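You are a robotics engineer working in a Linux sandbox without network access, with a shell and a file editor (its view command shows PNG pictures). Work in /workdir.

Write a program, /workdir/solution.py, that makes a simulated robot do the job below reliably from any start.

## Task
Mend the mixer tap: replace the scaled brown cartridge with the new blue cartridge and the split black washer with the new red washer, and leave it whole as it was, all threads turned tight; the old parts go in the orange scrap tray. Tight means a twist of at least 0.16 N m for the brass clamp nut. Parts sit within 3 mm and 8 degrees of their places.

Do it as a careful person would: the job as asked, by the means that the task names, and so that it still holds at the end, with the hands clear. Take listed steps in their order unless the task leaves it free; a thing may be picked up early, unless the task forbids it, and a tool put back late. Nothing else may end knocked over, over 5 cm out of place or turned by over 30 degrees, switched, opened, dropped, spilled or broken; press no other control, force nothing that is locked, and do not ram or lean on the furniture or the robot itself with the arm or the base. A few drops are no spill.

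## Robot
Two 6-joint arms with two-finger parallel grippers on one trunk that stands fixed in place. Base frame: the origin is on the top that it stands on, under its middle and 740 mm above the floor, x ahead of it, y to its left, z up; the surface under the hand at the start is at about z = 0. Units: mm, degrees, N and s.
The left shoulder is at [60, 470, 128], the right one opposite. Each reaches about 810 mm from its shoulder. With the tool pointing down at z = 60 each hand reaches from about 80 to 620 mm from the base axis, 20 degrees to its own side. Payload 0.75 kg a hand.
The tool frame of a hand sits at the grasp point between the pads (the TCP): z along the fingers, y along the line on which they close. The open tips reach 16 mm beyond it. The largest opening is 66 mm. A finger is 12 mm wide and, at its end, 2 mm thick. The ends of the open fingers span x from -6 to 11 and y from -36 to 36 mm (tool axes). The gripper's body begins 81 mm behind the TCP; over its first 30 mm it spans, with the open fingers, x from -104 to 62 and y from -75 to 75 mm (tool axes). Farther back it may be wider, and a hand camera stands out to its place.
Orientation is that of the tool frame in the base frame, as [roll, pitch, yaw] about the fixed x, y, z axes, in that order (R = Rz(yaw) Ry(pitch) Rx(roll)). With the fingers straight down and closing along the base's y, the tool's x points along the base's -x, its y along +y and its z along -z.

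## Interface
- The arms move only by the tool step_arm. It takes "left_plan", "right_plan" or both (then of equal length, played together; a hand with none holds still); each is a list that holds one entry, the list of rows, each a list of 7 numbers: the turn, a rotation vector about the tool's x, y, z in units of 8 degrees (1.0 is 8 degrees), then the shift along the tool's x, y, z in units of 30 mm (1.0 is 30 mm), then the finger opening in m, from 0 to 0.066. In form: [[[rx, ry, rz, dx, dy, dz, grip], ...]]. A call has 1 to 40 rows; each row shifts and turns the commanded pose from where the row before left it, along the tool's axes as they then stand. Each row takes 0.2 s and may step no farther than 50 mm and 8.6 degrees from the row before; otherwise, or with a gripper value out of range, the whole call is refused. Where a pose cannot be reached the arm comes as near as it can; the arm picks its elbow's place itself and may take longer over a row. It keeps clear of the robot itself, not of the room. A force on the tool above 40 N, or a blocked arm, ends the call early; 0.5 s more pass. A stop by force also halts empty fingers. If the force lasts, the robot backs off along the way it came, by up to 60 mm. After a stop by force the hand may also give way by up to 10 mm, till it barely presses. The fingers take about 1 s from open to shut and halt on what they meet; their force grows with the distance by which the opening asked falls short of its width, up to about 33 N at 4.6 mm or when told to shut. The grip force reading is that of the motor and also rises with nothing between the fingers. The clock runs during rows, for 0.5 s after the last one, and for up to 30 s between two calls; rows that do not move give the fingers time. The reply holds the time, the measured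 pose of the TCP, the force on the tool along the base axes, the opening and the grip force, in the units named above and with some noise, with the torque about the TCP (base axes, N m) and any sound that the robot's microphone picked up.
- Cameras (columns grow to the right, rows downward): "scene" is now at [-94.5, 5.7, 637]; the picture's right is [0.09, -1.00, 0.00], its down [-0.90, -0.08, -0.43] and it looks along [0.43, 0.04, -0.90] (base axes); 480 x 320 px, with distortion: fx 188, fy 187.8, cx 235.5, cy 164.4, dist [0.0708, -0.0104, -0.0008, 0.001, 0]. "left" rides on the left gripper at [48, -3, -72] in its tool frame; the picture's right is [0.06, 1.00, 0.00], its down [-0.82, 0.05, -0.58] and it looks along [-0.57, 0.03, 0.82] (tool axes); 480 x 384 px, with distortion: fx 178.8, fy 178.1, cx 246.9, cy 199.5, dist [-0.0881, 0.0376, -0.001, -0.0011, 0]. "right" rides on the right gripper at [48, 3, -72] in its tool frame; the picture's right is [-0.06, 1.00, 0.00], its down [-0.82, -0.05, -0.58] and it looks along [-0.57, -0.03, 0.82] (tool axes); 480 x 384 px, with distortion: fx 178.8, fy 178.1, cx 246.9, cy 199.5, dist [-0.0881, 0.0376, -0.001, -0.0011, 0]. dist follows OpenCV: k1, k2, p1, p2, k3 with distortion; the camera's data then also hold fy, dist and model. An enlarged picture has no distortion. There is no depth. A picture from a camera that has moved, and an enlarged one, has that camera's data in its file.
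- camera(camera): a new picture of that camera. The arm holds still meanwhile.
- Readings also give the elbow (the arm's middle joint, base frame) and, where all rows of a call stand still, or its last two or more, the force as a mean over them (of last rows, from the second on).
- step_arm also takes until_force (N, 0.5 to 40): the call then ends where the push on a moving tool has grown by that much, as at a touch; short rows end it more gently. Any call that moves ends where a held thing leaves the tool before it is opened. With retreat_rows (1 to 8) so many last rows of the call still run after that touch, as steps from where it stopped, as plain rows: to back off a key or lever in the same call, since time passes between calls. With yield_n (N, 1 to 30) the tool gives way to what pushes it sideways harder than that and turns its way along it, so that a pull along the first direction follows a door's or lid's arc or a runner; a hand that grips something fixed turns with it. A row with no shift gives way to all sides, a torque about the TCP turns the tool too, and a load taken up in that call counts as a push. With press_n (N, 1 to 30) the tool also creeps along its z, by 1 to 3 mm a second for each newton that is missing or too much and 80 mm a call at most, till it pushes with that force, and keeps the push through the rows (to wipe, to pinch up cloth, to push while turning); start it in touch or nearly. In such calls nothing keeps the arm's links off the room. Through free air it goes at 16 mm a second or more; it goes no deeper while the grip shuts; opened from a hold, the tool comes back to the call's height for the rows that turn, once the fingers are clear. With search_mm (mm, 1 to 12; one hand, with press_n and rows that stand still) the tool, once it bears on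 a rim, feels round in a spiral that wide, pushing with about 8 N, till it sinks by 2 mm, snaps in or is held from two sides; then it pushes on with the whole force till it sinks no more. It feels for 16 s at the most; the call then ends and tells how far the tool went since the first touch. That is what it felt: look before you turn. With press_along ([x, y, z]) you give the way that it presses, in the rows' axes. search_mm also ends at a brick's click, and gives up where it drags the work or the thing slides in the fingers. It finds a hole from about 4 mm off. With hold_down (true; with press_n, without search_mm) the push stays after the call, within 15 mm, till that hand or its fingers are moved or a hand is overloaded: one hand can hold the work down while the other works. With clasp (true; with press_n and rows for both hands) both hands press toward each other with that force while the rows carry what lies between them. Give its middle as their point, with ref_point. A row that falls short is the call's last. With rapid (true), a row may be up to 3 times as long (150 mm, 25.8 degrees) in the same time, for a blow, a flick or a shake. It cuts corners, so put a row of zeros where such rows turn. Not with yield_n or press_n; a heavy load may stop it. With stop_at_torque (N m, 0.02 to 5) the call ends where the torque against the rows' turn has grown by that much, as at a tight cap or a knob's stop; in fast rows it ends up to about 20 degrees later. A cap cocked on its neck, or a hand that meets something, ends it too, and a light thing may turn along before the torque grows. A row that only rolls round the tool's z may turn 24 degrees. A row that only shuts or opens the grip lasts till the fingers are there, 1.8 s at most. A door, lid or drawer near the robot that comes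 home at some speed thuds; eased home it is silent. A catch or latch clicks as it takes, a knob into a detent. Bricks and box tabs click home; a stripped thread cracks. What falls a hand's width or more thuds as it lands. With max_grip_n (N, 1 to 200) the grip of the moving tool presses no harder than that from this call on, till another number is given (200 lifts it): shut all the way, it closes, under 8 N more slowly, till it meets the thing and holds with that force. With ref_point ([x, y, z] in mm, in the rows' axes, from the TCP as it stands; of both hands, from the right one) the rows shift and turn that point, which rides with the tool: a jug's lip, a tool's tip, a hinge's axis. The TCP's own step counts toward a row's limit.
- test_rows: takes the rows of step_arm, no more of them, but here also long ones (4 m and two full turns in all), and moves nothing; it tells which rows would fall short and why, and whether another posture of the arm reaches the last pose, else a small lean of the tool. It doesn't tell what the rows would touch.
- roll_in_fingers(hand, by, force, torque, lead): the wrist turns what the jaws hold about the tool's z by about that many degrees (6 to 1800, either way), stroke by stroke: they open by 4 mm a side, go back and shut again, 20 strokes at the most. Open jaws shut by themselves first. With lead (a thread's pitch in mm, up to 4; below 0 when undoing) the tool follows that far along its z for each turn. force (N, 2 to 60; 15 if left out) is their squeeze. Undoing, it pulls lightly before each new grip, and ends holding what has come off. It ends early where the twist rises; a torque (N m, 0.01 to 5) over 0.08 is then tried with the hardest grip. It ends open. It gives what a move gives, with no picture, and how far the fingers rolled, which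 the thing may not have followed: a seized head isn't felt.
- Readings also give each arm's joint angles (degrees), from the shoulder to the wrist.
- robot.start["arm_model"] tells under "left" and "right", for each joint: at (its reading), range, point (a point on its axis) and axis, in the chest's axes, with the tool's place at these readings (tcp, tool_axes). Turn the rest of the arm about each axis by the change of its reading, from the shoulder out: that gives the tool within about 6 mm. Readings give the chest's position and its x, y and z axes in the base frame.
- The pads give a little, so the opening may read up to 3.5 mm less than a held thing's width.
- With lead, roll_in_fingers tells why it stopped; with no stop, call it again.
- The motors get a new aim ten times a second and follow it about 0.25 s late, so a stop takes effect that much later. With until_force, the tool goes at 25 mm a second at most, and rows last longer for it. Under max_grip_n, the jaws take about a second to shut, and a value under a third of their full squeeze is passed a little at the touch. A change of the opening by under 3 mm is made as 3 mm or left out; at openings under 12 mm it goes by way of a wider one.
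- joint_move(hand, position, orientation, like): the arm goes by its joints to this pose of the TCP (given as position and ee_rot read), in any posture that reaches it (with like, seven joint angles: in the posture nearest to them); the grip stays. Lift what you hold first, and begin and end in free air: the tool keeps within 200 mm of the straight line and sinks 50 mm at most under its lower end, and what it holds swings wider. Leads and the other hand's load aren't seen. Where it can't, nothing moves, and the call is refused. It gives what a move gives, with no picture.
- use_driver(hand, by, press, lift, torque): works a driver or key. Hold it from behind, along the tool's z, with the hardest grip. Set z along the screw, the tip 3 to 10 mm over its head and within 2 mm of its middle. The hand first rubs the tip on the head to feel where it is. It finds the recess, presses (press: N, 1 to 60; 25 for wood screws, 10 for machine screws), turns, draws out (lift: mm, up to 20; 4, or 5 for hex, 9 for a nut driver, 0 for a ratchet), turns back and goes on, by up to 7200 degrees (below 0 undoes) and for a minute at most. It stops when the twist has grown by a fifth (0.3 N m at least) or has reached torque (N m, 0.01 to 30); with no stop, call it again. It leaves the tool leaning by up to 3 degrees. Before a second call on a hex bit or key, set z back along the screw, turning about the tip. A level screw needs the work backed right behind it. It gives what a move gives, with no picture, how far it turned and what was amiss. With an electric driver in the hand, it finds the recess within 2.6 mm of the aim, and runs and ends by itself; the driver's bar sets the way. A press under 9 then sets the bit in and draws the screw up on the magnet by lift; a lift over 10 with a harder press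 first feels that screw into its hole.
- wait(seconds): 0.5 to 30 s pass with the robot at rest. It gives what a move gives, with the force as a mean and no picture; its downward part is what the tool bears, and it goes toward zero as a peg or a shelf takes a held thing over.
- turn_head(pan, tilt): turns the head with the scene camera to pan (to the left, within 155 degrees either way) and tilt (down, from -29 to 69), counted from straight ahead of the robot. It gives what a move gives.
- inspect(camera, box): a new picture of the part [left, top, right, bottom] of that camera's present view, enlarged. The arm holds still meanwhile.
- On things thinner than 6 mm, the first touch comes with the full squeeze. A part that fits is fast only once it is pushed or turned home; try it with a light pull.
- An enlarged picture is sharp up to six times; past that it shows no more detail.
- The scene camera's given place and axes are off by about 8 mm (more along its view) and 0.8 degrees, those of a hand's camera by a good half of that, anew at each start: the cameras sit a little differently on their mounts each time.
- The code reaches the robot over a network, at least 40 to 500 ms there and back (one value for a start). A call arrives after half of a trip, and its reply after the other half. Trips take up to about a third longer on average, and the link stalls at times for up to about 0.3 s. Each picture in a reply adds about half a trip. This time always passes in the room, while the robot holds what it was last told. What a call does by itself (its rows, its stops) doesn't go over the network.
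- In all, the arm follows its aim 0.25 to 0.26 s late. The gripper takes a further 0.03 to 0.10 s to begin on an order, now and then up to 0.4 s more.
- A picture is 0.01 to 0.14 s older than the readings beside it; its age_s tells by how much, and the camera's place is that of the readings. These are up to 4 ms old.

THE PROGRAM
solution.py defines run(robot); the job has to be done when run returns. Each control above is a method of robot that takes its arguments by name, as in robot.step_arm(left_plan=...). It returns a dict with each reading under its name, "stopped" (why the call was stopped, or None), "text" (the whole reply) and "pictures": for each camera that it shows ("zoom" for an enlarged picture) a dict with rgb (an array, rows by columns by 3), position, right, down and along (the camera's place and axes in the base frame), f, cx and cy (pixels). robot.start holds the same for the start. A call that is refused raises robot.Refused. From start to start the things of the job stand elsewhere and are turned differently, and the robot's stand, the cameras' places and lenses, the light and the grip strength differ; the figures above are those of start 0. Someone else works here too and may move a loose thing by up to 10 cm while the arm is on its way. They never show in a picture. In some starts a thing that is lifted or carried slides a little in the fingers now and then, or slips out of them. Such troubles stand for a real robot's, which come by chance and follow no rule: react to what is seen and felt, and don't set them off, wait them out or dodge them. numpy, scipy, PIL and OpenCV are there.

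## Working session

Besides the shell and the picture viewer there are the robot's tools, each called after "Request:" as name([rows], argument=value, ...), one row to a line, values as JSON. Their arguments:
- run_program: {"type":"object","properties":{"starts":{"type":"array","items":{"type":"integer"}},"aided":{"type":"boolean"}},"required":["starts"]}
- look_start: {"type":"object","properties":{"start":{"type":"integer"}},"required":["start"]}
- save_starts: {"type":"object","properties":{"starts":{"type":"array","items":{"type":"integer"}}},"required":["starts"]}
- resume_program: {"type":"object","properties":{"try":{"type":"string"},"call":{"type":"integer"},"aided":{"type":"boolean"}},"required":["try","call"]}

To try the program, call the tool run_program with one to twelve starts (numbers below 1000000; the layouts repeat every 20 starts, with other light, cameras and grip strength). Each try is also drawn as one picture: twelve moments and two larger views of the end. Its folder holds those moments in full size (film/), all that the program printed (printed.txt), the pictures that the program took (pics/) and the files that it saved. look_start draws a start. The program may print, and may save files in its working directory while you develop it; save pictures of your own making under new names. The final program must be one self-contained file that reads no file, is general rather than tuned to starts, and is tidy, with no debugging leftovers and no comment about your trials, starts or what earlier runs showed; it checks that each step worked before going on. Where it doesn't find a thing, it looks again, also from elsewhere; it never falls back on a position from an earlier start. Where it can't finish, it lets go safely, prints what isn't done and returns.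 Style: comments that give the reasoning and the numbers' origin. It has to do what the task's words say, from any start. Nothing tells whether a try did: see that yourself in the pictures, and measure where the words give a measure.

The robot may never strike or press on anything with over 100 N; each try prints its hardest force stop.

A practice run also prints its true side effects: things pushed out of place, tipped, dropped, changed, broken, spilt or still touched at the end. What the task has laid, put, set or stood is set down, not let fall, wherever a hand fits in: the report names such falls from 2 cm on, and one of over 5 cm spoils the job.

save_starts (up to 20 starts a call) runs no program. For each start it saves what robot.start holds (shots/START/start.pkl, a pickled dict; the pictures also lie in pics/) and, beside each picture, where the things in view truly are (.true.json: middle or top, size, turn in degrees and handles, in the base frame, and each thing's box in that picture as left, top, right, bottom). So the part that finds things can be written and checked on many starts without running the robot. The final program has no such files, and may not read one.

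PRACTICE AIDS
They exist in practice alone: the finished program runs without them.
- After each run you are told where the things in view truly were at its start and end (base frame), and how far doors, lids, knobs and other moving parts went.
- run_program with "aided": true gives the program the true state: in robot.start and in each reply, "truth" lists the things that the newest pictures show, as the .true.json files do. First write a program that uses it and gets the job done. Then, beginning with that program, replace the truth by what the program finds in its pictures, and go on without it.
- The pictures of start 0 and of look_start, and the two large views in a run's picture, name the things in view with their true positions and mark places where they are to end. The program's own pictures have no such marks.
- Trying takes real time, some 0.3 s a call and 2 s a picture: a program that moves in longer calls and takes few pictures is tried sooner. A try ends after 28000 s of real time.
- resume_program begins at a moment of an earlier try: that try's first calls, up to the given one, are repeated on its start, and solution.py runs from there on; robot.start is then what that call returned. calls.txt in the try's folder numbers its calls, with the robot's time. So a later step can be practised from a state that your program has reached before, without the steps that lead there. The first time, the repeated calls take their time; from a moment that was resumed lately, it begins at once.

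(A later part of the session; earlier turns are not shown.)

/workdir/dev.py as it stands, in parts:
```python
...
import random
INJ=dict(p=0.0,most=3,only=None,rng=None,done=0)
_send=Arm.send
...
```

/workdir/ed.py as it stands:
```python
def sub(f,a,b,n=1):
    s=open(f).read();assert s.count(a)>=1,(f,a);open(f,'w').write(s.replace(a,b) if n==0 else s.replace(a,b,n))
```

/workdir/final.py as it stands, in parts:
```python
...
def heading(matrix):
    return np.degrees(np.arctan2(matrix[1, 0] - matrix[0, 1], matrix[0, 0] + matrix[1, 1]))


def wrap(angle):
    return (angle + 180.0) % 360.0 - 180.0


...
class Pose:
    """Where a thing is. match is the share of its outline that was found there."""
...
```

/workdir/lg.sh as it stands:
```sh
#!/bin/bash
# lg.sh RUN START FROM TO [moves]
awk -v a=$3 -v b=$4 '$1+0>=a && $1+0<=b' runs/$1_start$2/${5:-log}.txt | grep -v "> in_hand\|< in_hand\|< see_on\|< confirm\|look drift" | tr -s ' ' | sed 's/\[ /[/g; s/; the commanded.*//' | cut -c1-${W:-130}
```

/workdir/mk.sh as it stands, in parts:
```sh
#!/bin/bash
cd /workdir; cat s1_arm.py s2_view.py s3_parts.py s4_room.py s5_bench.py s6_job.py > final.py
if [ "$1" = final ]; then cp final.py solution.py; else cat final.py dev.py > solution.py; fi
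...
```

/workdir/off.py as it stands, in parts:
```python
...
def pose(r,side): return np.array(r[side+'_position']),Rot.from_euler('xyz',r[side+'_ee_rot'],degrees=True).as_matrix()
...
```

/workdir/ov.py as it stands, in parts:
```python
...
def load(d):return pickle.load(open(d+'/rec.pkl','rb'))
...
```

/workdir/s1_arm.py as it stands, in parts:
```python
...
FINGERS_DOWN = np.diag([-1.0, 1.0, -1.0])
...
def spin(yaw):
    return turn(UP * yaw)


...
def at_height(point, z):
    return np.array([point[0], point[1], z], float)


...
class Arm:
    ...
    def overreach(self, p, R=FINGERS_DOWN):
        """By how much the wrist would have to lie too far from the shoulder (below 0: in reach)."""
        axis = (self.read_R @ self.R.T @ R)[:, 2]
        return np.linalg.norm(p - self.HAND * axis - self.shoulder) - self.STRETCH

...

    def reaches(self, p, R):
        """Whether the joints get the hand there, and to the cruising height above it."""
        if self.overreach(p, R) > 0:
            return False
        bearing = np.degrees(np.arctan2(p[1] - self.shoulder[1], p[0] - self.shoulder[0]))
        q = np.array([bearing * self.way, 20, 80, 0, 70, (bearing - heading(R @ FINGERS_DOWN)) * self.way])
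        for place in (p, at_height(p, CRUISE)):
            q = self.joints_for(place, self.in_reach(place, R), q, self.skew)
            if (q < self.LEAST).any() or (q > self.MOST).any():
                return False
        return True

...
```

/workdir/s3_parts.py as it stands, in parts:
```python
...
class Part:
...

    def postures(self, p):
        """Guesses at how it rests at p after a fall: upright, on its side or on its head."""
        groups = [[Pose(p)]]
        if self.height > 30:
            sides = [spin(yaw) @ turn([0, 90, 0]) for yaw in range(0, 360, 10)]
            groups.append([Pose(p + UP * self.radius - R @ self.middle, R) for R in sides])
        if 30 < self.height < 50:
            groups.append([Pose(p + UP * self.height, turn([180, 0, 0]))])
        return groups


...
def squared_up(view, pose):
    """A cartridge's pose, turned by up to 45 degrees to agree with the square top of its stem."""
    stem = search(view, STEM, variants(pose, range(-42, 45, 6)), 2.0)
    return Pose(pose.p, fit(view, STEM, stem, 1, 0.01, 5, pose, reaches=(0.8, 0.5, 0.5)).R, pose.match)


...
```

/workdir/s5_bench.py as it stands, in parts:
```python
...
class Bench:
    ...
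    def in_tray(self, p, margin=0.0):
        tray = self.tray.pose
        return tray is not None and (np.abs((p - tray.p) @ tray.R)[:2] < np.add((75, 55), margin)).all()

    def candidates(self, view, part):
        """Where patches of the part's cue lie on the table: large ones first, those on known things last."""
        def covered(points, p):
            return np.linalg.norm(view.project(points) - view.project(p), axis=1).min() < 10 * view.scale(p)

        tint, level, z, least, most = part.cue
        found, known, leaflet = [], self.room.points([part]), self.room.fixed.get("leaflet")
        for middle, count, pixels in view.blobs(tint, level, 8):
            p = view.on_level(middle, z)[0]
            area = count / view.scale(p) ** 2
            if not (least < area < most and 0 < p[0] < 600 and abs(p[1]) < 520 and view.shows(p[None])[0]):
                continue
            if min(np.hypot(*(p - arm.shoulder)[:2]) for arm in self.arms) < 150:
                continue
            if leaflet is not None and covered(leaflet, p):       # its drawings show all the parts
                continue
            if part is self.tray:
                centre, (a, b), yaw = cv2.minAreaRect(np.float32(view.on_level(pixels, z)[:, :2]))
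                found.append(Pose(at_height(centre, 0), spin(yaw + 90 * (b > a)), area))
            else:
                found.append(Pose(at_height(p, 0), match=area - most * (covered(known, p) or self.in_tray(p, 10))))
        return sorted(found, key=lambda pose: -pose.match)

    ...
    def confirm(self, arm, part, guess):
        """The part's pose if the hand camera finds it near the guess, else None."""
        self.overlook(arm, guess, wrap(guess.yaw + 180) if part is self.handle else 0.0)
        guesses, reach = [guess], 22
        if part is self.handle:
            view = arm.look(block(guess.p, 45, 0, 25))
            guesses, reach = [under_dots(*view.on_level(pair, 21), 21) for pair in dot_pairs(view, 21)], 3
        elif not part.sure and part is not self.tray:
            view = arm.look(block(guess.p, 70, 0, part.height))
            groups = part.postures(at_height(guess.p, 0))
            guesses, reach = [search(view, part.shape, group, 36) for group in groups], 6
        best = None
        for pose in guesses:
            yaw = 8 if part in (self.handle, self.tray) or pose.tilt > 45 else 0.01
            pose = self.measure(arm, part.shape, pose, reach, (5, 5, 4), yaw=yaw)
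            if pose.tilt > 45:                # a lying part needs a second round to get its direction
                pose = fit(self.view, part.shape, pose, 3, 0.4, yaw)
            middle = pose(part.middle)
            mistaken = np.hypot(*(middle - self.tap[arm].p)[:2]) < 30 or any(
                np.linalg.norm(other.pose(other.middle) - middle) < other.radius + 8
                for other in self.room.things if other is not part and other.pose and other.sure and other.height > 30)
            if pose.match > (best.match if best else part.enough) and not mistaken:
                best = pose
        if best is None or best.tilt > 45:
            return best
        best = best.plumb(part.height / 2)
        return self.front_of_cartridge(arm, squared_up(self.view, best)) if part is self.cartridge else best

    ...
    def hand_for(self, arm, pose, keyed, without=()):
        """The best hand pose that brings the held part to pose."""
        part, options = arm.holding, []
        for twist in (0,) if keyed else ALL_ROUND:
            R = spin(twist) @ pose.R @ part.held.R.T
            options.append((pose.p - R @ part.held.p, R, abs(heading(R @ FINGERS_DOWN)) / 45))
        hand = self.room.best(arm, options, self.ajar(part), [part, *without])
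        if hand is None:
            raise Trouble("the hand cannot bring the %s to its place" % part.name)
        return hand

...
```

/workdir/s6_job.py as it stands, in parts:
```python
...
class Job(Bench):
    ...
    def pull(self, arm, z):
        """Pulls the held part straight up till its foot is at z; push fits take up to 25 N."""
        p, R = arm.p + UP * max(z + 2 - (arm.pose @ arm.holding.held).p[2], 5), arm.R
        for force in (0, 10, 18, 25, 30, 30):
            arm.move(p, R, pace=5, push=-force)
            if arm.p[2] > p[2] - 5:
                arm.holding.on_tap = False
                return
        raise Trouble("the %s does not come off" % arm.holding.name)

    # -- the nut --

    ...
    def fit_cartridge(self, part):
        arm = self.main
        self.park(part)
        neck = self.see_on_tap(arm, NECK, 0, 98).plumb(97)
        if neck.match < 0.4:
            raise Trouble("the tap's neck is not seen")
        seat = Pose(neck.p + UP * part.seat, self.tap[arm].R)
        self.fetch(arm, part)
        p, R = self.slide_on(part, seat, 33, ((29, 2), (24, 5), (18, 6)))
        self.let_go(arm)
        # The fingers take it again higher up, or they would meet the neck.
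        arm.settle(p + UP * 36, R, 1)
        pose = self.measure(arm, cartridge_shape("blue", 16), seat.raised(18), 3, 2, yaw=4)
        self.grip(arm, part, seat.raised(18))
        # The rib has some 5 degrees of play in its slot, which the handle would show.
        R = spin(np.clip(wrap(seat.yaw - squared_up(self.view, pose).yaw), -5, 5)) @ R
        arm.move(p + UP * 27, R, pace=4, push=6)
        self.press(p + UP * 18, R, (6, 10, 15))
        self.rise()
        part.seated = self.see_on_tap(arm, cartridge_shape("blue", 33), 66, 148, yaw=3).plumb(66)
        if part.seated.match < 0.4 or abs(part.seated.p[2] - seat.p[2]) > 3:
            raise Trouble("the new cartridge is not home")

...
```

Request:
run_program(starts=[4,5], aided=true)

```text
start 4: the program ran to its end; ended at 72 s after 66 calls; force stops 0; side effects: none; picture: runs/038_start4/film.png
truly, at the start (base frame, mm): new blue cartridge middle [245.0, -234.0, 41.0], turned 122.0 degrees; new red washer middle [323.0, -104.0, 4.0], turned -51.0 degrees; chrome shroud middle [330.0, 50.0, 108.0], turned -90.0 degrees; mixer handle middle [300.0, 50.0, 145.0], turned -90.0 degrees; scrap tray top [180.0, 213.0, 4.0], turned -63.0 degrees; orange scrap tray middle [180.0, 213.0, 13.0], turned -63.0 degrees; leaflet middle [577.0, 112.0, 133.0], turned -110.0 degrees
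truly, at the end (base frame, mm): new blue cartridge middle [245.0, -234.0, 41.0], turned 122.0 degrees; new red washer middle [323.0, -104.0, 4.0], turned -51.0 degrees; chrome shroud middle [330.0, 50.0, 108.0], turned -90.0 degrees; mixer handle middle [300.0, 50.0, 145.0], turned -90.0 degrees; scrap tray top [180.0, 213.0, 4.0], turned -63.0 degrees; orange scrap tray middle [180.0, 213.0, 13.0], turned -63.0 degrees; leaflet middle [577.0, 112.0, 133.0], turned -110.0 degrees

start 5: the program ran to its end; ended at 73 s after 64 calls; force stops 0; side effects: none; picture: runs/038_start5/film.png
truly, at the start (base frame, mm): new blue cartridge middle [101.0, -144.0, 41.0], turned 82.0 degrees; new red washer middle [373.0, -112.0, 4.0], turned -155.0 degrees; chrome shroud middle [330.0, 0.0, 108.0], turned -90.0 degrees; mixer handle middle [299.0, 0.0, 145.0], turned -90.0 degrees; scrap tray top [176.0, 138.0, 4.0], turned -69.0 degrees; orange scrap tray middle [176.0, 138.0, 13.0], turned -69.0 degrees; leaflet middle [529.0, 85.0, 133.0], turned -89.0 degrees
truly, at the end (base frame, mm): new blue cartridge middle [101.0, -144.0, 41.0], turned 82.0 degrees; new red washer middle [373.0, -112.0, 4.0], turned -155.0 degrees; chrome shroud middle [330.0, 0.0, 108.0], turned -90.0 degrees; mixer handle middle [299.0, 0.0, 145.0], turned -90.0 degrees; scrap tray top [176.0, 138.0, 4.0], turned -69.0 degrees; orange scrap tray middle [176.0, 138.0, 13.0], turned -69.0 degrees; leaflet middle [529.0, 85.0, 133.0], turned -89.0 degrees
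```

```bash
cd /workdir; cat runs/038_start4/log.txt; echo; cat runs/038_start5/log.txt; sed -n '12,22p' runs/038_start4/calls.txt | cut -c1-100
```

```text
dz  -9.0  z   0.9   0.7   0.6   0.4   0.5  q1  0.88  0.88  0.89  0.89  0.87
dz  -6.0  z  -7.4  -7.3  -7.2  -7.2  -7.2  q1  1.71  1.60  1.67  1.75  1.75
dz  -2.0  z  -5.7  -6.8  -6.6  -6.3  -6.0  q1 -0.34 -0.60 -0.68 -0.68 -0.67
dz   2.0  z  -0.7  -0.4  -0.2   0.2   0.4  q1  0.12 -0.08 -0.01  0.04  0.06
dz   4.0  z   6.8   7.6   7.9   8.2   8.5  q1  0.07  0.05 -0.06 -0.03 -0.19
dz  -4.0  z  -4.7  -4.8  -4.8  -4.8  -4.7  q1  0.15  0.09  0.09  0.06  0.06
dz   3.0  z  -0.3  -0.2  -0.2  -0.1   0.0  q1  0.03 -0.02 -0.05 -0.03 -0.08
dz  -1.5  z  -2.4  -2.2  -2.1  -2.0  -1.9  q1 -0.19 -0.17 -0.22 -0.22 -0.38
dz  -1.5  z   0.7   0.7   0.7   0.7   0.6  q1  0.11  0.16  0.16  0.21  0.26
dz   1.5  z   2.9   2.8   2.7   2.6   2.5  q1  0.23  0.23  0.40  0.39  0.37
dz   8.0  z  -1.0  -0.6  -0.3   0.1   0.6  q1 -1.03 -1.03 -1.15 -1.09 -0.96
dz  -5.0  z  -0.1  -0.5  -0.5  -0.5  -0.5  q1 -0.25 -0.10 -0.03 -0.02 -0.12

dz  -9.0  z  -6.3  -6.7  -7.0  -7.4  -7.8  q1 -0.04  0.11  0.19  0.19  0.22
dz  -6.0  z  -5.1  -5.1  -5.1  -5.1  -5.1  q1  1.33  1.53  1.48  1.48  1.53
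dz  -2.0  z  -7.8  -7.1  -6.8  -6.5  -6.1  q1 -0.20 -0.48 -0.49 -0.47 -0.47
dz   2.0  z   4.9   5.0   5.1   5.3   5.3  q1  0.01  0.08  0.13 -0.01  0.04
dz   4.0  z   2.6   3.4   3.6   3.9   4.3  q1 -0.11 -0.46 -0.46 -0.57 -0.54
dz  -4.0  z  -6.7  -7.1  -7.1  -7.0  -6.9  q1  0.10 -0.10 -0.10 -0.05 -0.05
dz   3.0  z   2.5   2.9   3.2   3.5   3.8  q1 -0.03  0.00 -0.24 -0.19 -0.04
dz  -1.5  z   3.4   3.7   3.8   3.9   4.3  q1  0.03  0.08 -0.03 -0.11  0.01
dz  -1.5  z  -1.1  -1.3  -1.4  -1.5  -1.5  q1  0.03  0.05  0.15  0.15  0.17
dz   1.5  z  -2.7  -2.2  -1.9  -1.5  -1.0  q1 -0.06 -0.02 -0.27 -0.22 -0.26
dz   8.0  z   7.3   9.1   9.4   9.9  10.2  q1 -0.39 -0.64 -0.63 -0.84 -0.98
dz  -5.0  z  -4.3  -4.3  -4.3  -4.3  -4.3  q1  0.26  0.30  0.30  0.32  0.32
12 15.3 s step_arm
13 16.4 s wait
14 17.5 s wait
15 18.6 s wait
16 19.6 s wait
17 20.4 s step_arm
18 21.6 s wait
19 22.6 s wait
20 23.7 s wait
21 24.8 s wait
22 25.6 s step_arm
```

```bash
cd /workdir; export W=140; a=$(grep -n "> fit_cartridge" runs/037_start17/log.txt | head -1 | awk '{print $2}'); ./lg.sh 037 17 225 275 | grep -v "<" | grep -A22 "slide_on new c"; ./lg.sh 037 17 345 405 | grep -v "<"
```

```text
 231 299 > slide_on new cartridge P[276.0 1.3 69.5] y180 t0.0 m0.00 33 ((29 2) (24 5) (18 6))
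 232 299 T new blue cartridge [153.0, -70.0, 68.0] y -79.0 t 1 [27.0, 109.0]
 232 299 fit#36 s0.62 P[151.0 -70.0 28.0] y-169 t1.1 m0.61 d [0.3 -0.4 0.1] rot [0.1 -0.5 0.3]
 237 304 T new blue cartridge [279.0, 0.0, 153.0] y -91.0 t 1 [112.0, 195.0]
 237 304 fit#37 s0.61 P[275.6 0.5 114.1] y179 t0.5 m0.62 d [-0.3 -0.5 0.2] rot [-0.4 0.3 0.2]
 239 307 lined 2 [-0.1 -0.2 1.0]
 240 308 push 2 to [276.4 2.0 134.3] err [0.1 -1.6 0.2] F [1.8 2.7 5.0] op 28.6
 241 310 push 5 to [276.4 2.0 129.3] err [0.3 -0.9 -0.3] F [2.4 3.9 7.6] op 28.6
 242 311 push 6 to [276.4 2.0 123.3] err [0.4 -1.0 -1.0] F [2.5 4.2 8.2] op 28.6
 243 311 T new blue cartridge [279.0, -1.0, 126.0] y -91.0 t 1 [85.0, 167.0]
 243 311 fit#38 s0.62 P[275.5 -1.2 86.4] y180 t1.2 m0.51 d [-0.8 -1.4 -0.1] rot [-0.8 0.6 0.1]
 244 311 fit#39 s0.62 P[275.7 -1.4 86.2] y180 t1.2 m0.52 d [-0.4 -1.0 -0.2] rot [-1.0 0.5 0.1]
 248 315 T new blue cartridge [279.0, -1.0, 125.0] y -91.0 t 0 [84.0, 166.0]
 248 315 fit#40 s0.69 P[275.8 0.0 86.2] y180 t0.2 m0.72 d [-0.2 -1.3 -1.3] rot [-0.1 0.2 0.0]
 249 317 shut r 28.6 at [277.4 1.3 142.0] yaw 44
 249 317 fit#41 s0.68 P[275.2 -0.5 86.4] y-177 t0.2 m0.81 d [-0.2 -0.1 0.2] rot [-0.0 -0.0 -2.6]
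 250 319 push 6 to [276.4 2.0 132.3] err [0.9 -0.4 0.1] F [2.4 4.3 8.6] op 28.6
 251 320 push 6 to [276.4 2.0 123.3] err [1.1 -0.4 0.1] F [-4.3 -8.8 3.4] op 28.6
 252 322 push 10 to [276.4 2.0 123.3] err [1.0 -0.3 0.1] F [-1.8 -2.2 9.3] op 28.6
 253 323 push 15 to [276.4 2.0 123.3] err [0.9 -0.4 0.1] F [4.4 11.1 8.8] op 28.6
 255 326 > see_on_tap r 66 148
 261 332 T new blue cartridge [278.0, 0.0, 107.0] y -95.0 t 0 [66.0, 148.0]
 261 332 fit#42 s0.81 P[276.1 0.5 68.2] y176 t0.2 m0.85 d [0.4 -0.6 -0.4] rot [0.1 -0.2 -4.2]
 345 421 push 3 to [274.2 0.2 118.4] err [-0.1 -0.1 0.0] F [-2.0 -5.1 -1.2] op 42.8
 346 425 roll 270 twist 0.05 p [276.8 -0.3 117.5] F [5.3 9.4 3.3] q5 134.9 aim 135.3 op 42.7
 351 433 shut r 42.7 at [277.1 2.2 120.0] yaw -156
 352 434 push 3 to [277.1 2.2 120.0] err [0.0 0.0 0.0] F [3.4 4.4 1.0] op 42.7
 353 437 roll 270 twist 0.12 p [275.5 2.3 118.8] F [2.5 6.4 -0.2] q5 134.6 aim 135.0 op 42.7
 356 444 shut r 42.8 at [277.8 2.5 118.7] yaw -156
 357 445 push 3 to [277.8 2.5 118.7] err [0.0 0.0 -0.1] F [2.4 5.3 2.3] op 42.8
 358 449 roll 270 twist 0.11 p [275.2 3.1 117.4] F [1.2 3.9 0.8] q5 134.9 aim 135.2 op 42.8
 362 456 shut r 42.8 at [276.2 1.9 119.3] yaw -155
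 363 457 push 3 to [276.2 1.9 119.3] err [0.0 0.0 -0.1] F [-2.0 -3.1 -1.0] op 42.8
 364 460 roll 270 twist 0.09 p [276.0 1.6 118.4] F [2.7 7.8 1.3] q5 134.9 aim 135.1 op 42.8
 367 467 shut r 42.8 at [276.5 1.7 119.1] yaw -156
 368 468 push 3 to [276.5 1.7 119.1] err [0.0 -0.1 -0.1] F [-1.9 -2.7 -0.5] op 42.8
 369 469 STOP stopped in row 4 (right hand): the torque grew by the amount asked
 369 469 roll 270 twist -0.27 p [288.4 -2.5 118.7] F [0.5 -1.1 -0.2] q5 -93.7 aim -93.7 op 39.2
 375 476 shut r 43.9 at [277.7 6.0 119.1] yaw 71
 376 477 roll 3 twist 0.35 p [277.7 6.0 119.1] F [-0.6 -4.9 0.0] q5 -0.1 aim 2.1 op 43.9
 377 478 roll 3 twist 0.48 p [277.9 6.0 119.1] F [3.8 4.2 0.5] q5 2.1 aim 5.1 op 43.9
 378 479 roll 3 twist 0.36 p [278.2 5.9 119.1] F [1.0 -0.9 -0.5] q5 5.6 aim 8.1 op 43.9
 379 480 roll 3 twist 0.27 p [278.9 5.9 119.3] F [-1.3 -2.6 -0.3] q5 9.4 aim 11.1 op 43.6
 380 481 roll 3 twist 0.09 p [279.5 6.0 119.3] F [1.7 3.1 -0.2] q5 13.5 aim 14.1 op 42.8
 381 482 roll 3 twist 0.36 p [279.6 6.0 119.3] F [3.8 4.1 1.2] q5 14.8 aim 17.1 op 42.8
 382 483 roll 3 twist 0.53 p [279.7 5.9 119.3] F [1.9 0.5 0.3] q5 16.4 aim 20.1 op 42.7
 383 484 roll 3 twist 0.76 p [279.9 6.0 119.4] F [4.0 3.5 0.5] q5 18.3 aim 23.1 op 42.7
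 385 487 > is_home nut 2
 385 487 > see_on_tap r 88.50 148
 391 493 T brass clamp nut [280.0, 0.0, 108.0] y 143.0 t 0 [89.0, 127.0]
 391 493 fit#58 s0.69 P[275.7 1.1 91.6] y180 t0.1 m0.71 d [0.1 0.0 0.4] rot [-0.0 -0.1 0.0]
 391 493 > fit_shroud shroud
 391 493 > park shroud
 391 493 > take_off r shroud
 391 493 > fetch r shroud
 391 493 > locate r shroud
 391 493 > confirm r shroud P[110.2 -159.3 1.5] y165 t0.0 m0.00
 394 496 fit#59 s0.82 P[108.8 -160.9 2.9] y165 t0.7 m0.65 d [-1.5 -1.5 1.5] rot [-0.1 -0.7 -0.0]
 394 496 > pick r shroud
 397 499 fit#60 s0.64 P[108.6 -160.7 2.5] y165 t0.1 m0.81 d [0.1 0.1 -0.4] rot [-0.0 -0.1 -0.0]
 401 504 shut r 50.8 at [112.0 -160.7 30.1] yaw -0
 402 504 fit#61 s0.81 P[109.5 -160.8 1.7] y165 t0.2 m0.88 d [1.0 -0.1 -0.8] rot [-0.1 -0.2 -0.0]
 403 505 > snap_on shroud P[275.5 1.4 89.8] y180 t0.0 m0.85 62 ((46 0) (37 1) (25 1) (13 1) (4 2)) (6 12 18 24) 34
 403 505 > slide_on shroud P[275.5 1.4 89.8] y180 t0.0 m0.85 62 ((46 0) (37 1) (25 1) (13 1) (4 2))
 404 505 T chrome shroud [116.0, -166.0, 52.0] y -105.0 t 0 [29.0, 74.0]
 404 505 fit#62 s0.88 P[110.2 -164.3 31.3] y164 t1.2 m0.62 d [0.5 -0.5 0.1] rot [-0.2 -0.6 0.0]
 405 505 fit#63 s0.88 P[110.2 -164.3 31.2] y164 t1.1 m0.68 d [0.4 -0.2 -0.1] rot [-0.2 -0.5 0.0]
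```

```bash
cd /workdir; cat > /tmp/y.py <<'E'
import pickle,glob,numpy as np,sys
sys.path.insert(0,'/workdir')
from final import heading,wrap
for d in sorted(glob.glob('runs/037_start*')):
    R=pickle.load(open(d+'/rec.pkl','rb'));o=[]
    for r in R:
        if r['path'] in('fit_cartridge:new cartridge','fit_cartridge:new cartridge/see_on_tap:') and r['pose']['p'][2]>50:
            t=r['truth']['new blue cartridge']
            o.append('%s z%.0f true %+.0f seen %+.1f'%(len(r['shape']['walls']),r['pose']['p'][2],wrap(t['yaw']+90),wrap(heading(r['pose']['R'])-180)))
    print(d[14:],' | '.join(o))
E
python3 /tmp/y.py
```

```text
1 3 z84 true +0 seen -0.2 | 1 z84 true +0 seen -0.0 | 3 z68 true +0 seen +0.1
13 3 z88 true -2 seen -1.0 | 1 z88 true -2 seen -2.0 | 3 z67 true -1 seen -2.6
14 3 z79 true +0 seen -0.6 | 1 z80 true +0 seen -0.2 | 3 z64 true -1 seen -1.7
15 3 z85 true +3 seen +1.5 | 1 z85 true +3 seen +2.4 | 3 z68 true +1 seen -0.5
16 3 z86 true +0 seen -1.0 | 1 z86 true +0 seen -1.1 | 3 z68 true -1 seen -1.1
17 3 z86 true -1 seen -0.2 | 1 z86 true -1 seen +3.2 | 3 z68 true -5 seen -4.5
2 3 z84 true -5 seen -3.7 | 1 z85 true -5 seen -4.6 | 3 z66 true -2 seen -2.2
4 3 z81 true +0 seen -0.1 | 1 z82 true +0 seen -0.2 | 3 z66 true +0 seen +0.7
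5 3 z84 true -3 seen -3.2 | 1 z84 true -3 seen -3.6 | 3 z67 true -1 seen -1.5
6 3 z83 true +1 seen +0.8 | 1 z84 true +1 seen +1.1 | 3 z66 true +0 seen +0.0
8 3 z80 true +3 seen +1.4 | 1 z80 true +3 seen +2.7 | 3 z67 true +1 seen +0.5
9 3 z87 true +4 seen +2.9 | 1 z88 true +4 seen +3.9 | 3 z70 true -1 seen -2.3
```

```bash
cd /workdir; python3 - <<'E'
from ed import sub
sub('s6_job.py','wrap(seat.yaw - squared_up(self.view, pose).yaw)','wrap(seat.yaw - pose.yaw)')
sub('s6_job.py','''                arm.holding.on_tap = False
                return
''','''                arm.holding.on_tap = False
                return
            if arm.stopped:                   # it is cocked, which a new grip puts right
                break
''')
sub('s1_arm.py','''    def reaches(self, p, R):
        """Whether the joints get the hand there, and to the cruising height above it."""
        if self.overreach(p, R) > 0:
            return False
''','''    def reaches(self, p, R):
        """Whether the joints get the hand there, and to the cruising height above it.

        At full stretch short moves end up to 5 mm off, which is too much just over the table.
        """
        if self.overreach(p, R) > (0 if p[2] > 80 else -10):
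            return False
''')
sub('s5_bench.py','''            options.append((pose.p - R @ part.held.p, R, abs(heading(R @ FINGERS_DOWN)) / 45))
''','''            # The shroud shows in the end, so it keeps its front where that can be done.
            cost = abs(twist) / 5 if part is self.shroud else abs(heading(R @ FINGERS_DOWN)) / 45
            options.append((pose.p - R @ part.held.p, R, cost))
''')
sub('s5_bench.py','''                found.append(Pose(at_height(p, 0), match=area - most * (covered(known, p) or self.in_tray(p, 10))))
''','''                doubt = most * (covered(known, p) or self.in_tray(p, 10))
                found.append(Pose(at_height(p, 0), self.tap[self.main].R, area - doubt))
''')
sub('s3_parts.py','''    def postures(self, p):
        """Guesses at how it rests at p after a fall: upright, on its side or on its head."""
        groups = [[Pose(p)]]
''','''    def postures(self, place):
        """Guesses at how it rests there after a fall: upright, on its side or on its head."""
        p = at_height(place.p, 0)
        groups = [[Pose(p, spin(place.yaw))]]
''')
sub('s5_bench.py','part.postures(at_height(guess.p, 0))','part.postures(guess)')
sub('dev.py','INJ=dict(p=0.0,','INJ=dict(p=0.06,')
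E
./mk.sh
```

```text
(no output)
```

Request:
run_program(starts=[20,21,22,23,24,25,26,27,28,29,30,31], aided=true)

```text
start 20: the program ran to its end; ended at 717 s after 587 calls; force stops 0; side effects: mixer washer old was dropped, not set down; picture: runs/039_start20/film.png
truly, at the start (base frame, mm): new blue cartridge middle [202.0, -143.0, 41.0], turned 46.0 degrees; new red washer middle [108.0, -177.0, 4.0], turned 168.0 degrees; chrome shroud middle [230.0, 0.0, 108.0], turned -90.0 degrees; mixer handle middle [199.0, 0.0, 145.0], turned -90.0 degrees; scrap tray top [151.0, 247.0, 4.0], turned -124.0 degrees; leaflet middle [530.0, -131.0, 133.0], turned -79.0 degrees; orange scrap tray middle [151.0, 247.0, 13.0], turned -124.0 degrees
truly, at the end (base frame, mm): new blue cartridge middle [228.0, 0.0, 107.0], turned -90.0 degrees; chrome shroud middle [230.0, 0.0, 108.0], turned -89.0 degrees; mixer handle middle [199.0, 0.0, 145.0], turned -90.0 degrees; scaled brown cartridge middle [130.0, 222.0, 45.0], turned -119.0 degrees; split black washer middle [155.0, 263.0, 8.0], turned -74.0 degrees; orange scrap tray middle [152.0, 247.0, 13.0], turned -124.0 degrees; leaflet middle [530.0, -131.0, 133.0], turned -79.0 degrees
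The tap is mended, and the old parts are in the tray.

start 21: the program ran to its end; ended at 678 s after 570 calls; force stops 0; side effects: none; picture: runs/039_start21/film.png
truly, at the start (base frame, mm): new blue cartridge middle [91.0, -143.0, 41.0], turned 93.0 degrees; new red washer middle [246.0, -264.0, 4.0], turned 54.0 degrees; chrome shroud middle [330.0, -100.0, 108.0], turned -90.0 degrees; mixer handle middle [299.0, -100.0, 145.0], turned -90.0 degrees; scrap tray top [215.0, 119.0, 4.0], turned -61.0 degrees; leaflet middle [545.0, -69.0, 133.0], turned -99.0 degrees; orange scrap tray middle [215.0, 119.0, 13.0], turned -61.0 degrees
truly, at the end (base frame, mm): new blue cartridge middle [328.0, -101.0, 107.0], turned -89.0 degrees; new red washer middle [329.0, -102.0, 120.0], turned 54.0 degrees; brass clamp nut middle [439.0, -419.0, 19.0], turned 146.0 degrees; chrome shroud middle [327.0, -335.0, 22.0], turned -90.0 degrees; mixer handle middle [112.0, -237.0, 11.0], turned -90.0 degrees; scaled brown cartridge middle [226.0, 95.0, 45.0], turned -104.0 degrees; split black washer middle [199.0, 150.0, 8.0], turned 16.0 degrees; scrap tray top [215.0, 117.0, 4.0], turned -61.0 degrees; orange scrap tray middle [215.0, 117.0, 13.0], turned -61.0 degrees
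Stopped, because the nut is not in sight. Not done: fit the nut, fit the shroud, fit the handle.

start 22: the program ran to its end; ended at 1116 s after 743 calls; force stops 0; side effects: none; picture: runs/039_start22/film.png
truly, at the start (base frame, mm): new blue cartridge middle [154.0, -116.0, 41.0], turned -81.0 degrees; new red washer middle [224.0, -211.0, 4.0], turned 60.0 degrees; chrome shroud middle [280.0, -50.0, 108.0], turned -90.0 degrees; mixer handle middle [249.0, -50.0, 145.0], turned -90.0 degrees; scrap tray top [185.0, 256.0, 4.0], turned -96.0 degrees; leaflet middle [491.0, 2.0, 133.0], turned -94.0 degrees; orange scrap tray middle [185.0, 256.0, 13.0], turned -96.0 degrees
truly, at the end (base frame, mm): new blue cartridge middle [279.0, -50.0, 107.0], turned -93.0 degrees; new red washer middle [279.0, -50.0, 120.0], turned 42.0 degrees; chrome shroud middle [280.0, -50.0, 108.0], turned 86.0 degrees; mixer handle middle [3.0, -187.0, 11.0], turned 47.0 degrees; scaled brown cartridge middle [169.0, 218.0, 45.0], turned -41.0 degrees; split black washer middle [180.0, 280.0, 8.0], turned -121.0 degrees; scrap tray top [178.0, 249.0, 4.0], turned -96.0 degrees; orange scrap tray middle [178.0, 249.0, 13.0], turned -96.0 degrees
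Stopped, because the handle is not in sight. Not done: fit the handle.

start 23: the program ran to its end; ended at 340 s after 155 calls; force stops 0; side effects: none; picture: runs/039_start23/film.png
truly, at the start (base frame, mm): new blue cartridge middle [299.0, -272.0, 41.0], turned -156.0 degrees; new red washer middle [184.0, -147.0, 4.0], turned 82.0 degrees; chrome shroud middle [330.0, -50.0, 108.0], turned -90.0 degrees; mixer handle middle [299.0, -50.0, 145.0], turned -90.0 degrees; scrap tray top [185.0, 193.0, 4.0], turned -94.0 degrees; orange scrap tray middle [185.0, 193.0, 13.0], turned -94.0 degrees; leaflet middle [622.0, -69.0, 133.0], turned -78.0 degrees
truly, at the end (base frame, mm): new blue cartridge middle [299.0, -272.0, 41.0], turned -156.0 degrees; new red washer middle [184.0, -147.0, 4.0], turned 82.0 degrees; chrome shroud middle [330.0, -50.0, 108.0], turned -90.0 degrees; mixer handle middle [204.0, -369.0, 11.0], turned 161.0 degrees; scaled brown cartridge middle [328.0, -50.0, 107.0], turned -90.0 degrees; scrap tray top [185.0, 193.0, 4.0], turned -94.0 degrees; orange scrap tray middle [185.0, 193.0, 13.0], turned -94.0 degrees
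Stopped, because the handle is not in sight. Not done: take off the handle, take off the shroud, take off the nut, scrap the old washer, scrap the old cartridge, fit the new cartridge, fit the new washer, fit the nut, fit the shroud, fit the handle.

start 24: the program ran to its end; ended at 832 s after 535 calls; force stops 0; side effects: none; picture: runs/039_start24/film.png
truly, at the start (base frame, mm): new blue cartridge middle [245.0, -234.0, 41.0], turned 122.0 degrees; new red washer middle [323.0, -104.0, 4.0], turned -51.0 degrees; chrome shroud middle [330.0, 50.0, 108.0], turned -90.0 degrees; mixer handle middle [300.0, 50.0, 145.0], turned -90.0 degrees; scrap tray top [180.0, 213.0, 4.0], turned -63.0 degrees; orange scrap tray middle [180.0, 213.0, 13.0], turned -63.0 degrees; leaflet middle [577.0, 112.0, 133.0], turned -110.0 degrees
truly, at the end (base frame, mm): new blue cartridge middle [328.0, 50.0, 107.0], turned -90.0 degrees; new red washer middle [329.0, 50.0, 120.0], turned -52.0 degrees; brass clamp nut middle [330.0, 50.0, 108.0], turned -108.0 degrees; chrome shroud middle [174.0, 258.0, 31.0], turned 101.0 degrees; mixer handle middle [348.0, 257.0, 11.0], turned -90.0 degrees; scaled brown cartridge middle [174.0, 176.0, 45.0], turned -166.0 degrees; split black washer middle [164.0, 238.0, 8.0], turned -151.0 degrees; scrap tray top [179.0, 213.0, 4.0], turned -63.0 degrees; orange scrap tray middle [179.0, 213.0, 13.0], turned -63.0 degrees
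Stopped, because there is no room to take the shroud. Not done: fit the shroud, fit the handle.

start 25: the program ran to its end; ended at 565 s after 435 calls; force stops 0; side effects: none; picture: runs/039_start25/film.png
truly, at the start (base frame, mm): new blue cartridge middle [101.0, -144.0, 41.0], turned 82.0 degrees; new red washer middle [373.0, -112.0, 4.0], turned -155.0 degrees; chrome shroud middle [330.0, 0.0, 108.0], turned -90.0 degrees; mixer handle middle [299.0, 0.0, 145.0], turned -90.0 degrees; scrap tray top [176.0, 138.0, 4.0], turned -69.0 degrees; orange scrap tray middle [176.0, 138.0, 13.0], turned -69.0 degrees; leaflet middle [529.0, 85.0, 133.0], turned -89.0 degrees
truly, at the end (base frame, mm): new blue cartridge middle [329.0, 0.0, 107.0], turned -90.0 degrees; new red washer middle [330.0, 0.0, 120.0], turned -62.0 degrees; brass clamp nut middle [370.0, -102.0, 23.0], turned 35.0 degrees; chrome shroud middle [413.0, -212.0, 22.0], turned -90.0 degrees; mixer handle middle [259.0, -228.0, 11.0], turned -118.0 degrees; scaled brown cartridge middle [187.0, 111.0, 45.0], turned -137.0 degrees; split black washer middle [166.0, 165.0, 8.0], turned -152.0 degrees; scrap tray top [176.0, 137.0, 4.0], turned -69.0 degrees; orange scrap tray middle [176.0, 137.0, 13.0], turned -69.0 degrees
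Stopped, because there is no room to take the nut. Not done: fit the nut, fit the shroud, fit the handle.

start 26: the program ran to its end; ended at 751 s after 499 calls; force stops 1, the hardest at 40 N; side effects: none; picture: runs/039_start26/film.png
truly, at the start (base frame, mm): new blue cartridge middle [141.0, -213.0, 41.0], turned 115.0 degrees; new red washer middle [216.0, -268.0, 4.0], turned -72.0 degrees; chrome shroud middle [180.0, -50.0, 108.0], turned -90.0 degrees; mixer handle middle [149.0, -50.0, 145.0], turned -90.0 degrees; scrap tray top [147.0, 260.0, 4.0], turned -95.0 degrees; leaflet middle [459.0, -134.0, 133.0], turned -72.0 degrees; orange scrap tray middle [147.0, 260.0, 13.0], turned -95.0 degrees
truly, at the end (base frame, mm): new blue cartridge middle [179.0, -50.0, 107.0], turned -88.0 degrees; new red washer middle [179.0, -50.0, 120.0], turned -141.0 degrees; chrome shroud middle [180.0, -50.0, 108.0], turned -90.0 degrees; mixer handle middle [149.0, -50.0, 145.0], turned -89.0 degrees; scaled brown cartridge middle [146.0, 233.0, 45.0], turned -89.0 degrees; split black washer middle [151.0, 290.0, 8.0], turned 1.0 degrees; scrap tray top [147.0, 259.0, 4.0], turned -95.0 degrees; orange scrap tray middle [147.0, 259.0, 13.0], turned -95.0 degrees; leaflet middle [459.0, -134.0, 133.0], turned -72.0 degrees
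The tap is mended, and the old parts are in the tray.

start 27: the program ran to its end; ended at 648 s after 548 calls; force stops 0; side effects: none; picture: runs/039_start27/film.png
truly, at the start (base frame, mm): new blue cartridge middle [237.0, 75.0, 41.0], turned 101.0 degrees; new red washer middle [76.0, -253.0, 4.0], turned 8.0 degrees; chrome shroud middle [180.0, -50.0, 108.0], turned -90.0 degrees; mixer handle middle [149.0, -50.0, 145.0], turned -90.0 degrees; scrap tray top [193.0, 217.0, 4.0], turned -125.0 degrees; leaflet middle [412.0, -37.0, 133.0], turned -94.0 degrees; orange scrap tray middle [193.0, 217.0, 13.0], turned -125.0 degrees
truly, at the end (base frame, mm): new blue cartridge middle [73.0, -163.0, 16.0], turned -87.0 degrees; new red washer middle [76.0, -253.0, 4.0], turned 8.0 degrees; brass clamp nut middle [349.0, -329.0, 19.0], turned 136.0 degrees; chrome shroud middle [169.0, -208.0, 22.0], turned -90.0 degrees; mixer handle middle [210.0, -320.0, 11.0], turned -90.0 degrees; scaled brown cartridge middle [150.0, 189.0, 45.0], turned -101.0 degrees; split black washer middle [210.0, 240.0, 8.0], turned -31.0 degrees; scrap tray top [193.0, 217.0, 4.0], turned -125.0 degrees; orange scrap tray middle [193.0, 217.0, 13.0], turned -125.0 degrees; leaflet middle [412.0, -37.0, 133.0], turned -94.0 degrees
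Stopped, because there is no room to take the new cartridge. Not done: fit the new cartridge, fit the new washer, fit the nut, fit the shroud, fit the handle.

start 28: the program ran to its end; ended at 525 s after 398 calls; force stops 0; side effects: none; picture: runs/039_start28/film.png
truly, at the start (base frame, mm): new blue cartridge middle [416.0, -177.0, 41.0], turned 123.0 degrees; new red washer middle [278.0, -239.0, 4.0], turned -155.0 degrees; chrome shroud middle [330.0, -100.0, 108.0], turned -90.0 degrees; mixer handle middle [299.0, -100.0, 145.0], turned -90.0 degrees; scrap tray top [287.0, 160.0, 4.0], turned -74.0 degrees; orange scrap tray middle [287.0, 160.0, 13.0], turned -74.0 degrees; leaflet middle [670.0, -227.0, 133.0], turned -92.0 degrees
truly, at the end (base frame, mm): new blue cartridge middle [327.0, -233.0, 14.0], turned -35.0 degrees; new red washer middle [278.0, -239.0, 4.0], turned -155.0 degrees; brass clamp nut middle [130.0, -96.0, 19.0], turned 176.0 degrees; chrome shroud middle [391.0, -279.0, 22.0], turned -90.0 degrees; mixer handle middle [150.0, -199.0, 11.0], turned -90.0 degrees; scaled brown cartridge middle [295.0, 133.0, 45.0], turned -131.0 degrees; split black washer middle [277.0, 189.0, 8.0], turned -104.0 degrees; scrap tray top [287.0, 160.0, 4.0], turned -74.0 degrees; orange scrap tray middle [287.0, 160.0, 13.0], turned -74.0 degrees
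Stopped, because there is no room to take the new cartridge. Not done: fit the new cartridge, fit the new washer, fit the nut, fit the shroud, fit the handle.

start 29: the program ran to its end; ended at 803 s after 666 calls; force stops 0; side effects: none; picture: runs/039_start29/film.png
truly, at the start (base frame, mm): new blue cartridge middle [157.0, -159.0, 41.0], turned -97.0 degrees; new red washer middle [301.0, -284.0, 4.0], turned -8.0 degrees; chrome shroud middle [330.0, -50.0, 108.0], turned -90.0 degrees; mixer handle middle [299.0, -50.0, 145.0], turned -90.0 degrees; scrap tray top [260.0, 108.0, 4.0], turned -127.0 degrees; orange scrap tray middle [260.0, 108.0, 13.0], turned -127.0 degrees; leaflet middle [561.0, -25.0, 133.0], turned -75.0 degrees
truly, at the end (base frame, mm): new blue cartridge middle [329.0, -50.0, 107.0], turned -90.0 degrees; new red washer middle [329.0, -50.0, 120.0], turned -10.0 degrees; chrome shroud middle [330.0, -50.0, 108.0], turned -90.0 degrees; mixer handle middle [299.0, -50.0, 145.0], turned -90.0 degrees; scaled brown cartridge middle [243.0, 82.0, 45.0], turned -73.0 degrees; split black washer middle [279.0, 130.0, 8.0], turned -24.0 degrees; scrap tray top [261.0, 108.0, 4.0], turned -127.0 degrees; orange scrap tray middle [261.0, 108.0, 13.0], turned -127.0 degrees
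The tap is mended, and the old parts are in the tray.

start 30: the program ran to its end; ended at 840 s after 586 calls; force stops 0; side effects: none; picture: runs/039_start30/film.png
truly, at the start (base frame, mm): new blue cartridge middle [143.0, -43.0, 41.0], turned -92.0 degrees; new red washer middle [375.0, -165.0, 4.0], turned 98.0 degrees; chrome shroud middle [330.0, 0.0, 108.0], turned -90.0 degrees; mixer handle middle [299.0, 0.0, 145.0], turned -90.0 degrees; scrap tray top [194.0, 145.0, 4.0], turned -112.0 degrees; orange scrap tray middle [194.0, 145.0, 13.0], turned -112.0 degrees; leaflet middle [600.0, -8.0, 133.0], turned -74.0 degrees
truly, at the end (base frame, mm): new blue cartridge middle [328.0, 0.0, 107.0], turned -90.0 degrees; new red washer middle [329.0, 0.0, 120.0], turned 66.0 degrees; chrome shroud middle [330.0, 0.0, 108.0], turned -90.0 degrees; mixer handle middle [299.0, 0.0, 145.0], turned -90.0 degrees; scaled brown cartridge middle [183.0, 114.0, 45.0], turned -80.0 degrees; split black washer middle [207.0, 170.0, 8.0], turned -15.0 degrees; scrap tray top [195.0, 144.0, 4.0], turned -112.0 degrees; orange scrap tray middle [195.0, 144.0, 13.0], turned -112.0 degrees
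The tap is mended, and the old parts are in the tray.

start 31: the program ran to its end; ended at 831 s after 667 calls; force stops 0; side effects: mixer washer old was dropped, not set down; picture: runs/039_start31/film.png
truly, at the start (base frame, mm): new blue cartridge middle [377.0, -132.0, 41.0], turned 72.0 degrees; new red washer middle [252.0, -215.0, 4.0], turned 10.0 degrees; chrome shroud middle [280.0, -50.0, 108.0], turned -90.0 degrees; mixer handle middle [249.0, -50.0, 145.0], turned -90.0 degrees; scrap tray top [386.0, 223.0, 4.0], turned -89.0 degrees; orange scrap tray middle [386.0, 223.0, 13.0], turned -89.0 degrees; leaflet middle [568.0, 68.0, 133.0], turned -86.0 degrees
truly, at the end (base frame, mm): new blue cartridge middle [278.0, -50.0, 107.0], turned -91.0 degrees; new red washer middle [279.0, -50.0, 120.0], turned 4.0 degrees; chrome shroud middle [280.0, -50.0, 108.0], turned -90.0 degrees; mixer handle middle [249.0, -50.0, 145.0], turned -91.0 degrees; scaled brown cartridge middle [384.0, 253.0, 45.0], turned -136.0 degrees; split black washer middle [392.0, 217.0, 8.0], turned -158.0 degrees; scrap tray top [386.0, 223.0, 4.0], turned -89.0 degrees; orange scrap tray middle [386.0, 223.0, 13.0], turned -89.0 degrees
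The tap is mended, and the old parts are in the tray.
```

```bash
cd /workdir; cat > tr.sh <<'E'
#!/bin/bash
# tr.sh RUN : troubles per start
for d in runs/$1_start${2:-*}; do echo "== ${d##*start} $(tail -1 $d/log.txt | awk '{print $1,$2,$5}') $(head -c 60 $d/printed.txt)"; grep "!!\|STOP" $d/log.txt | grep -v "torque grew\|slipped out" | sed 's/; the commanded.*//; s/(the readings.*//; s/stopped in row.*hand)://; s/ Trouble//' | awk '{k=$1; if(k!=last || /STOP|INJ/ || prev ~ /STOP|INJ/) {$2="";print}; last=k; prev=$0}' | tr -s ' ' | sed 's/\[ /[/g' | cut -c1-${W:-110}; done
E
./tr.sh 039
```

```text
== 20 587 717 564 The tap is mended, and the old parts are in the tray.
43 !! INJECT handle [234.9 -4.1 164.2] park:handle/take_off:handle/pull:
170 !! INJECT old washer [163.3 274.4 205.9] scrap:old washer/put:
194 !! INJECT old cartridge [177.1 163.5 205.8] scrap:old cartridge/locate:tray/confirm:tray
== 21 570 678 523 Stopped, because the nut is not in sight. Not done: fit the 
189 !! INJECT old washer [190.3 50.0 204.7] scrap:old washer/locate:tray/confirm:tray
433 !! INJECT nut [437.8 -348.1 203.7] fit_nut:nut/slide_on:nut
466 !! INJECT nut [331.3 -95.6 199.2] fit_nut:nut/slide_on:nut
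497 !! locate the nut is not in sight
532 !! locate the nut is not in sight
567 !! locate the nut is not in sight
== 22 743 1116 817 Stopped, because the handle is not in sight. Not done: fit t
81 !! INJECT shroud [303.5 -291.0 133.0] park:shroud/stand_by:/put:
365 !! INJECT new washer [222.5 -214.6 46.5] fit_washer:new washer/fetch:new washer/pick:new washer
632 !! INJECT handle [283.8 -47.7 178.9] fit_handle:handle/snap_on:handle/slide_on:handle
658 !! locate the handle is not in sight
686 !! locate the handle is not in sight
713 !! locate the handle is not in sight
740 !! locate the handle is not in sight
== 23 155 340 210 Stopped, because the handle is not in sight. Not done: take 
51 !! INJECT handle [191.5 -251.1 38.7] park:handle/stand_by:/put:
77 !! locate the handle is not in sight
103 !! locate the handle is not in sight
127 !! locate the handle is not in sight
152 !! locate the handle is not in sight
== 24 535 832 623 Stopped, because there is no room to take the shroud. Not do
76 !! INJECT shroud [302.7 249.2 204.8] park:shroud/stand_by:/put:
152 !! INJECT nut [334.3 355.7 48.5] park:nut/stand_by:/put:
476 !! INJECT shroud [323.5 107.5 206.2] fit_shroud:shroud/snap_on:shroud/slide_on:shroud
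496 !! pick there is no room to take the shroud
508 !! pick there is no room to take the shroud
520 !! pick there is no room to take the shroud
532 !! pick there is no room to take the shroud
== 25 435 565 427 Stopped, because there is no room to take the nut. Not done:
299 !! INJECT new washer [371.6 -111.4 130.6] fit_washer:new washer/slide_on:new washer
378 !! INJECT nut [332.6 5.5 201.9] fit_nut:nut/slide_on:nut
402 !! pick there is no room to take the nut
412 !! pick there is no room to take the nut
422 !! pick there is no room to take the nut
432 !! pick there is no room to take the nut
== 26 499 751 571 The tap is mended, and the old parts are in the tray.
195 STOP the force on the tool passed its limit at 40 N
279 !! pick the new washer has gone from under the hand
== 27 548 648 490 Stopped, because there is no room to take the new cartridge.
200 !! INJECT old cartridge [178.6 -55.9 205.7] scrap:old cartridge/locate:tray/confirm:tray
220 !! in_hand Unclear it is not clear how the old cartridge lies in the fingers
248 !! in_hand Unclear it is not clear how the old cartridge lies in the fingers
251 !! in_hand Unclear it is not clear how the old cartridge lies in the fingers
429 !! INJECT new cartridge [182.7 -51.4 147.6] fit_cartridge:new cartridge/slide_on:new cartridge
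470 !! in_hand Unclear it is not clear how the new cartridge lies in the fingers
496 !! pick there is no room to take the new cartridge
513 !! pick there is no room to take the new cartridge
530 !! pick there is no room to take the new cartridge
545 !! pick there is no room to take the new cartridge
== 28 398 524 370 Stopped, because there is no room to take the new cartridge.
49 !! INJECT handle [330.7 -102.9 203.0] park:handle/stand_by:/put:
248 !! INJECT old cartridge [204.6 0.9 65.9] scrap:old cartridge/stand_by:/put:
319 !! INJECT new cartridge [426.3 -177.0 196.0] fit_cartridge:new cartridge/slide_on:new cartridge
343 !! pick there is no room to take the new cartridge
360 !! pick there is no room to take the new cartridge
379 !! pick there is no room to take the new cartridge
395 !! pick there is no room to take the new cartridge
== 29 666 803 628 The tap is mended, and the old parts are in the tray.
184 !! INJECT old washer [160.8 -54.8 200.8] scrap:old washer/locate:tray/confirm:tray
219 !! INJECT old washer [123.7 -66.9 135.6] scrap:old washer/locate:tray/confirm:tray
279 !! INJECT old cartridge [329.6 -54.0 149.4] scrap:old cartridge/take_off:old cartridge/pull:
600 !! pick the handle has gone from under the hand
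== 30 586 840 638 The tap is mended, and the old parts are in the tray.
80 !! INJECT shroud [347.9 -272.8 48.6] park:shroud/stand_by:/put:
245 !! INJECT new cartridge [146.9 -45.4 56.7] fit_cartridge:new cartridge/fetch:new cartridge/pick:new cartri
248 !! in_hand Unclear it is not clear how the new cartridge lies in the fingers
== 31 667 831 651 The tap is mended, and the old parts are in the tray.
190 !! INJECT old washer [368.2 198.1 207.7] scrap:old washer/locate:tray/confirm:tray
222 !! INJECT old washer [393.9 230.1 201.4] scrap:old washer/put:
324 !! INJECT new cartridge [339.5 -105.0 199.6] fit_cartridge:new cartridge/slide_on:new cartridge
```

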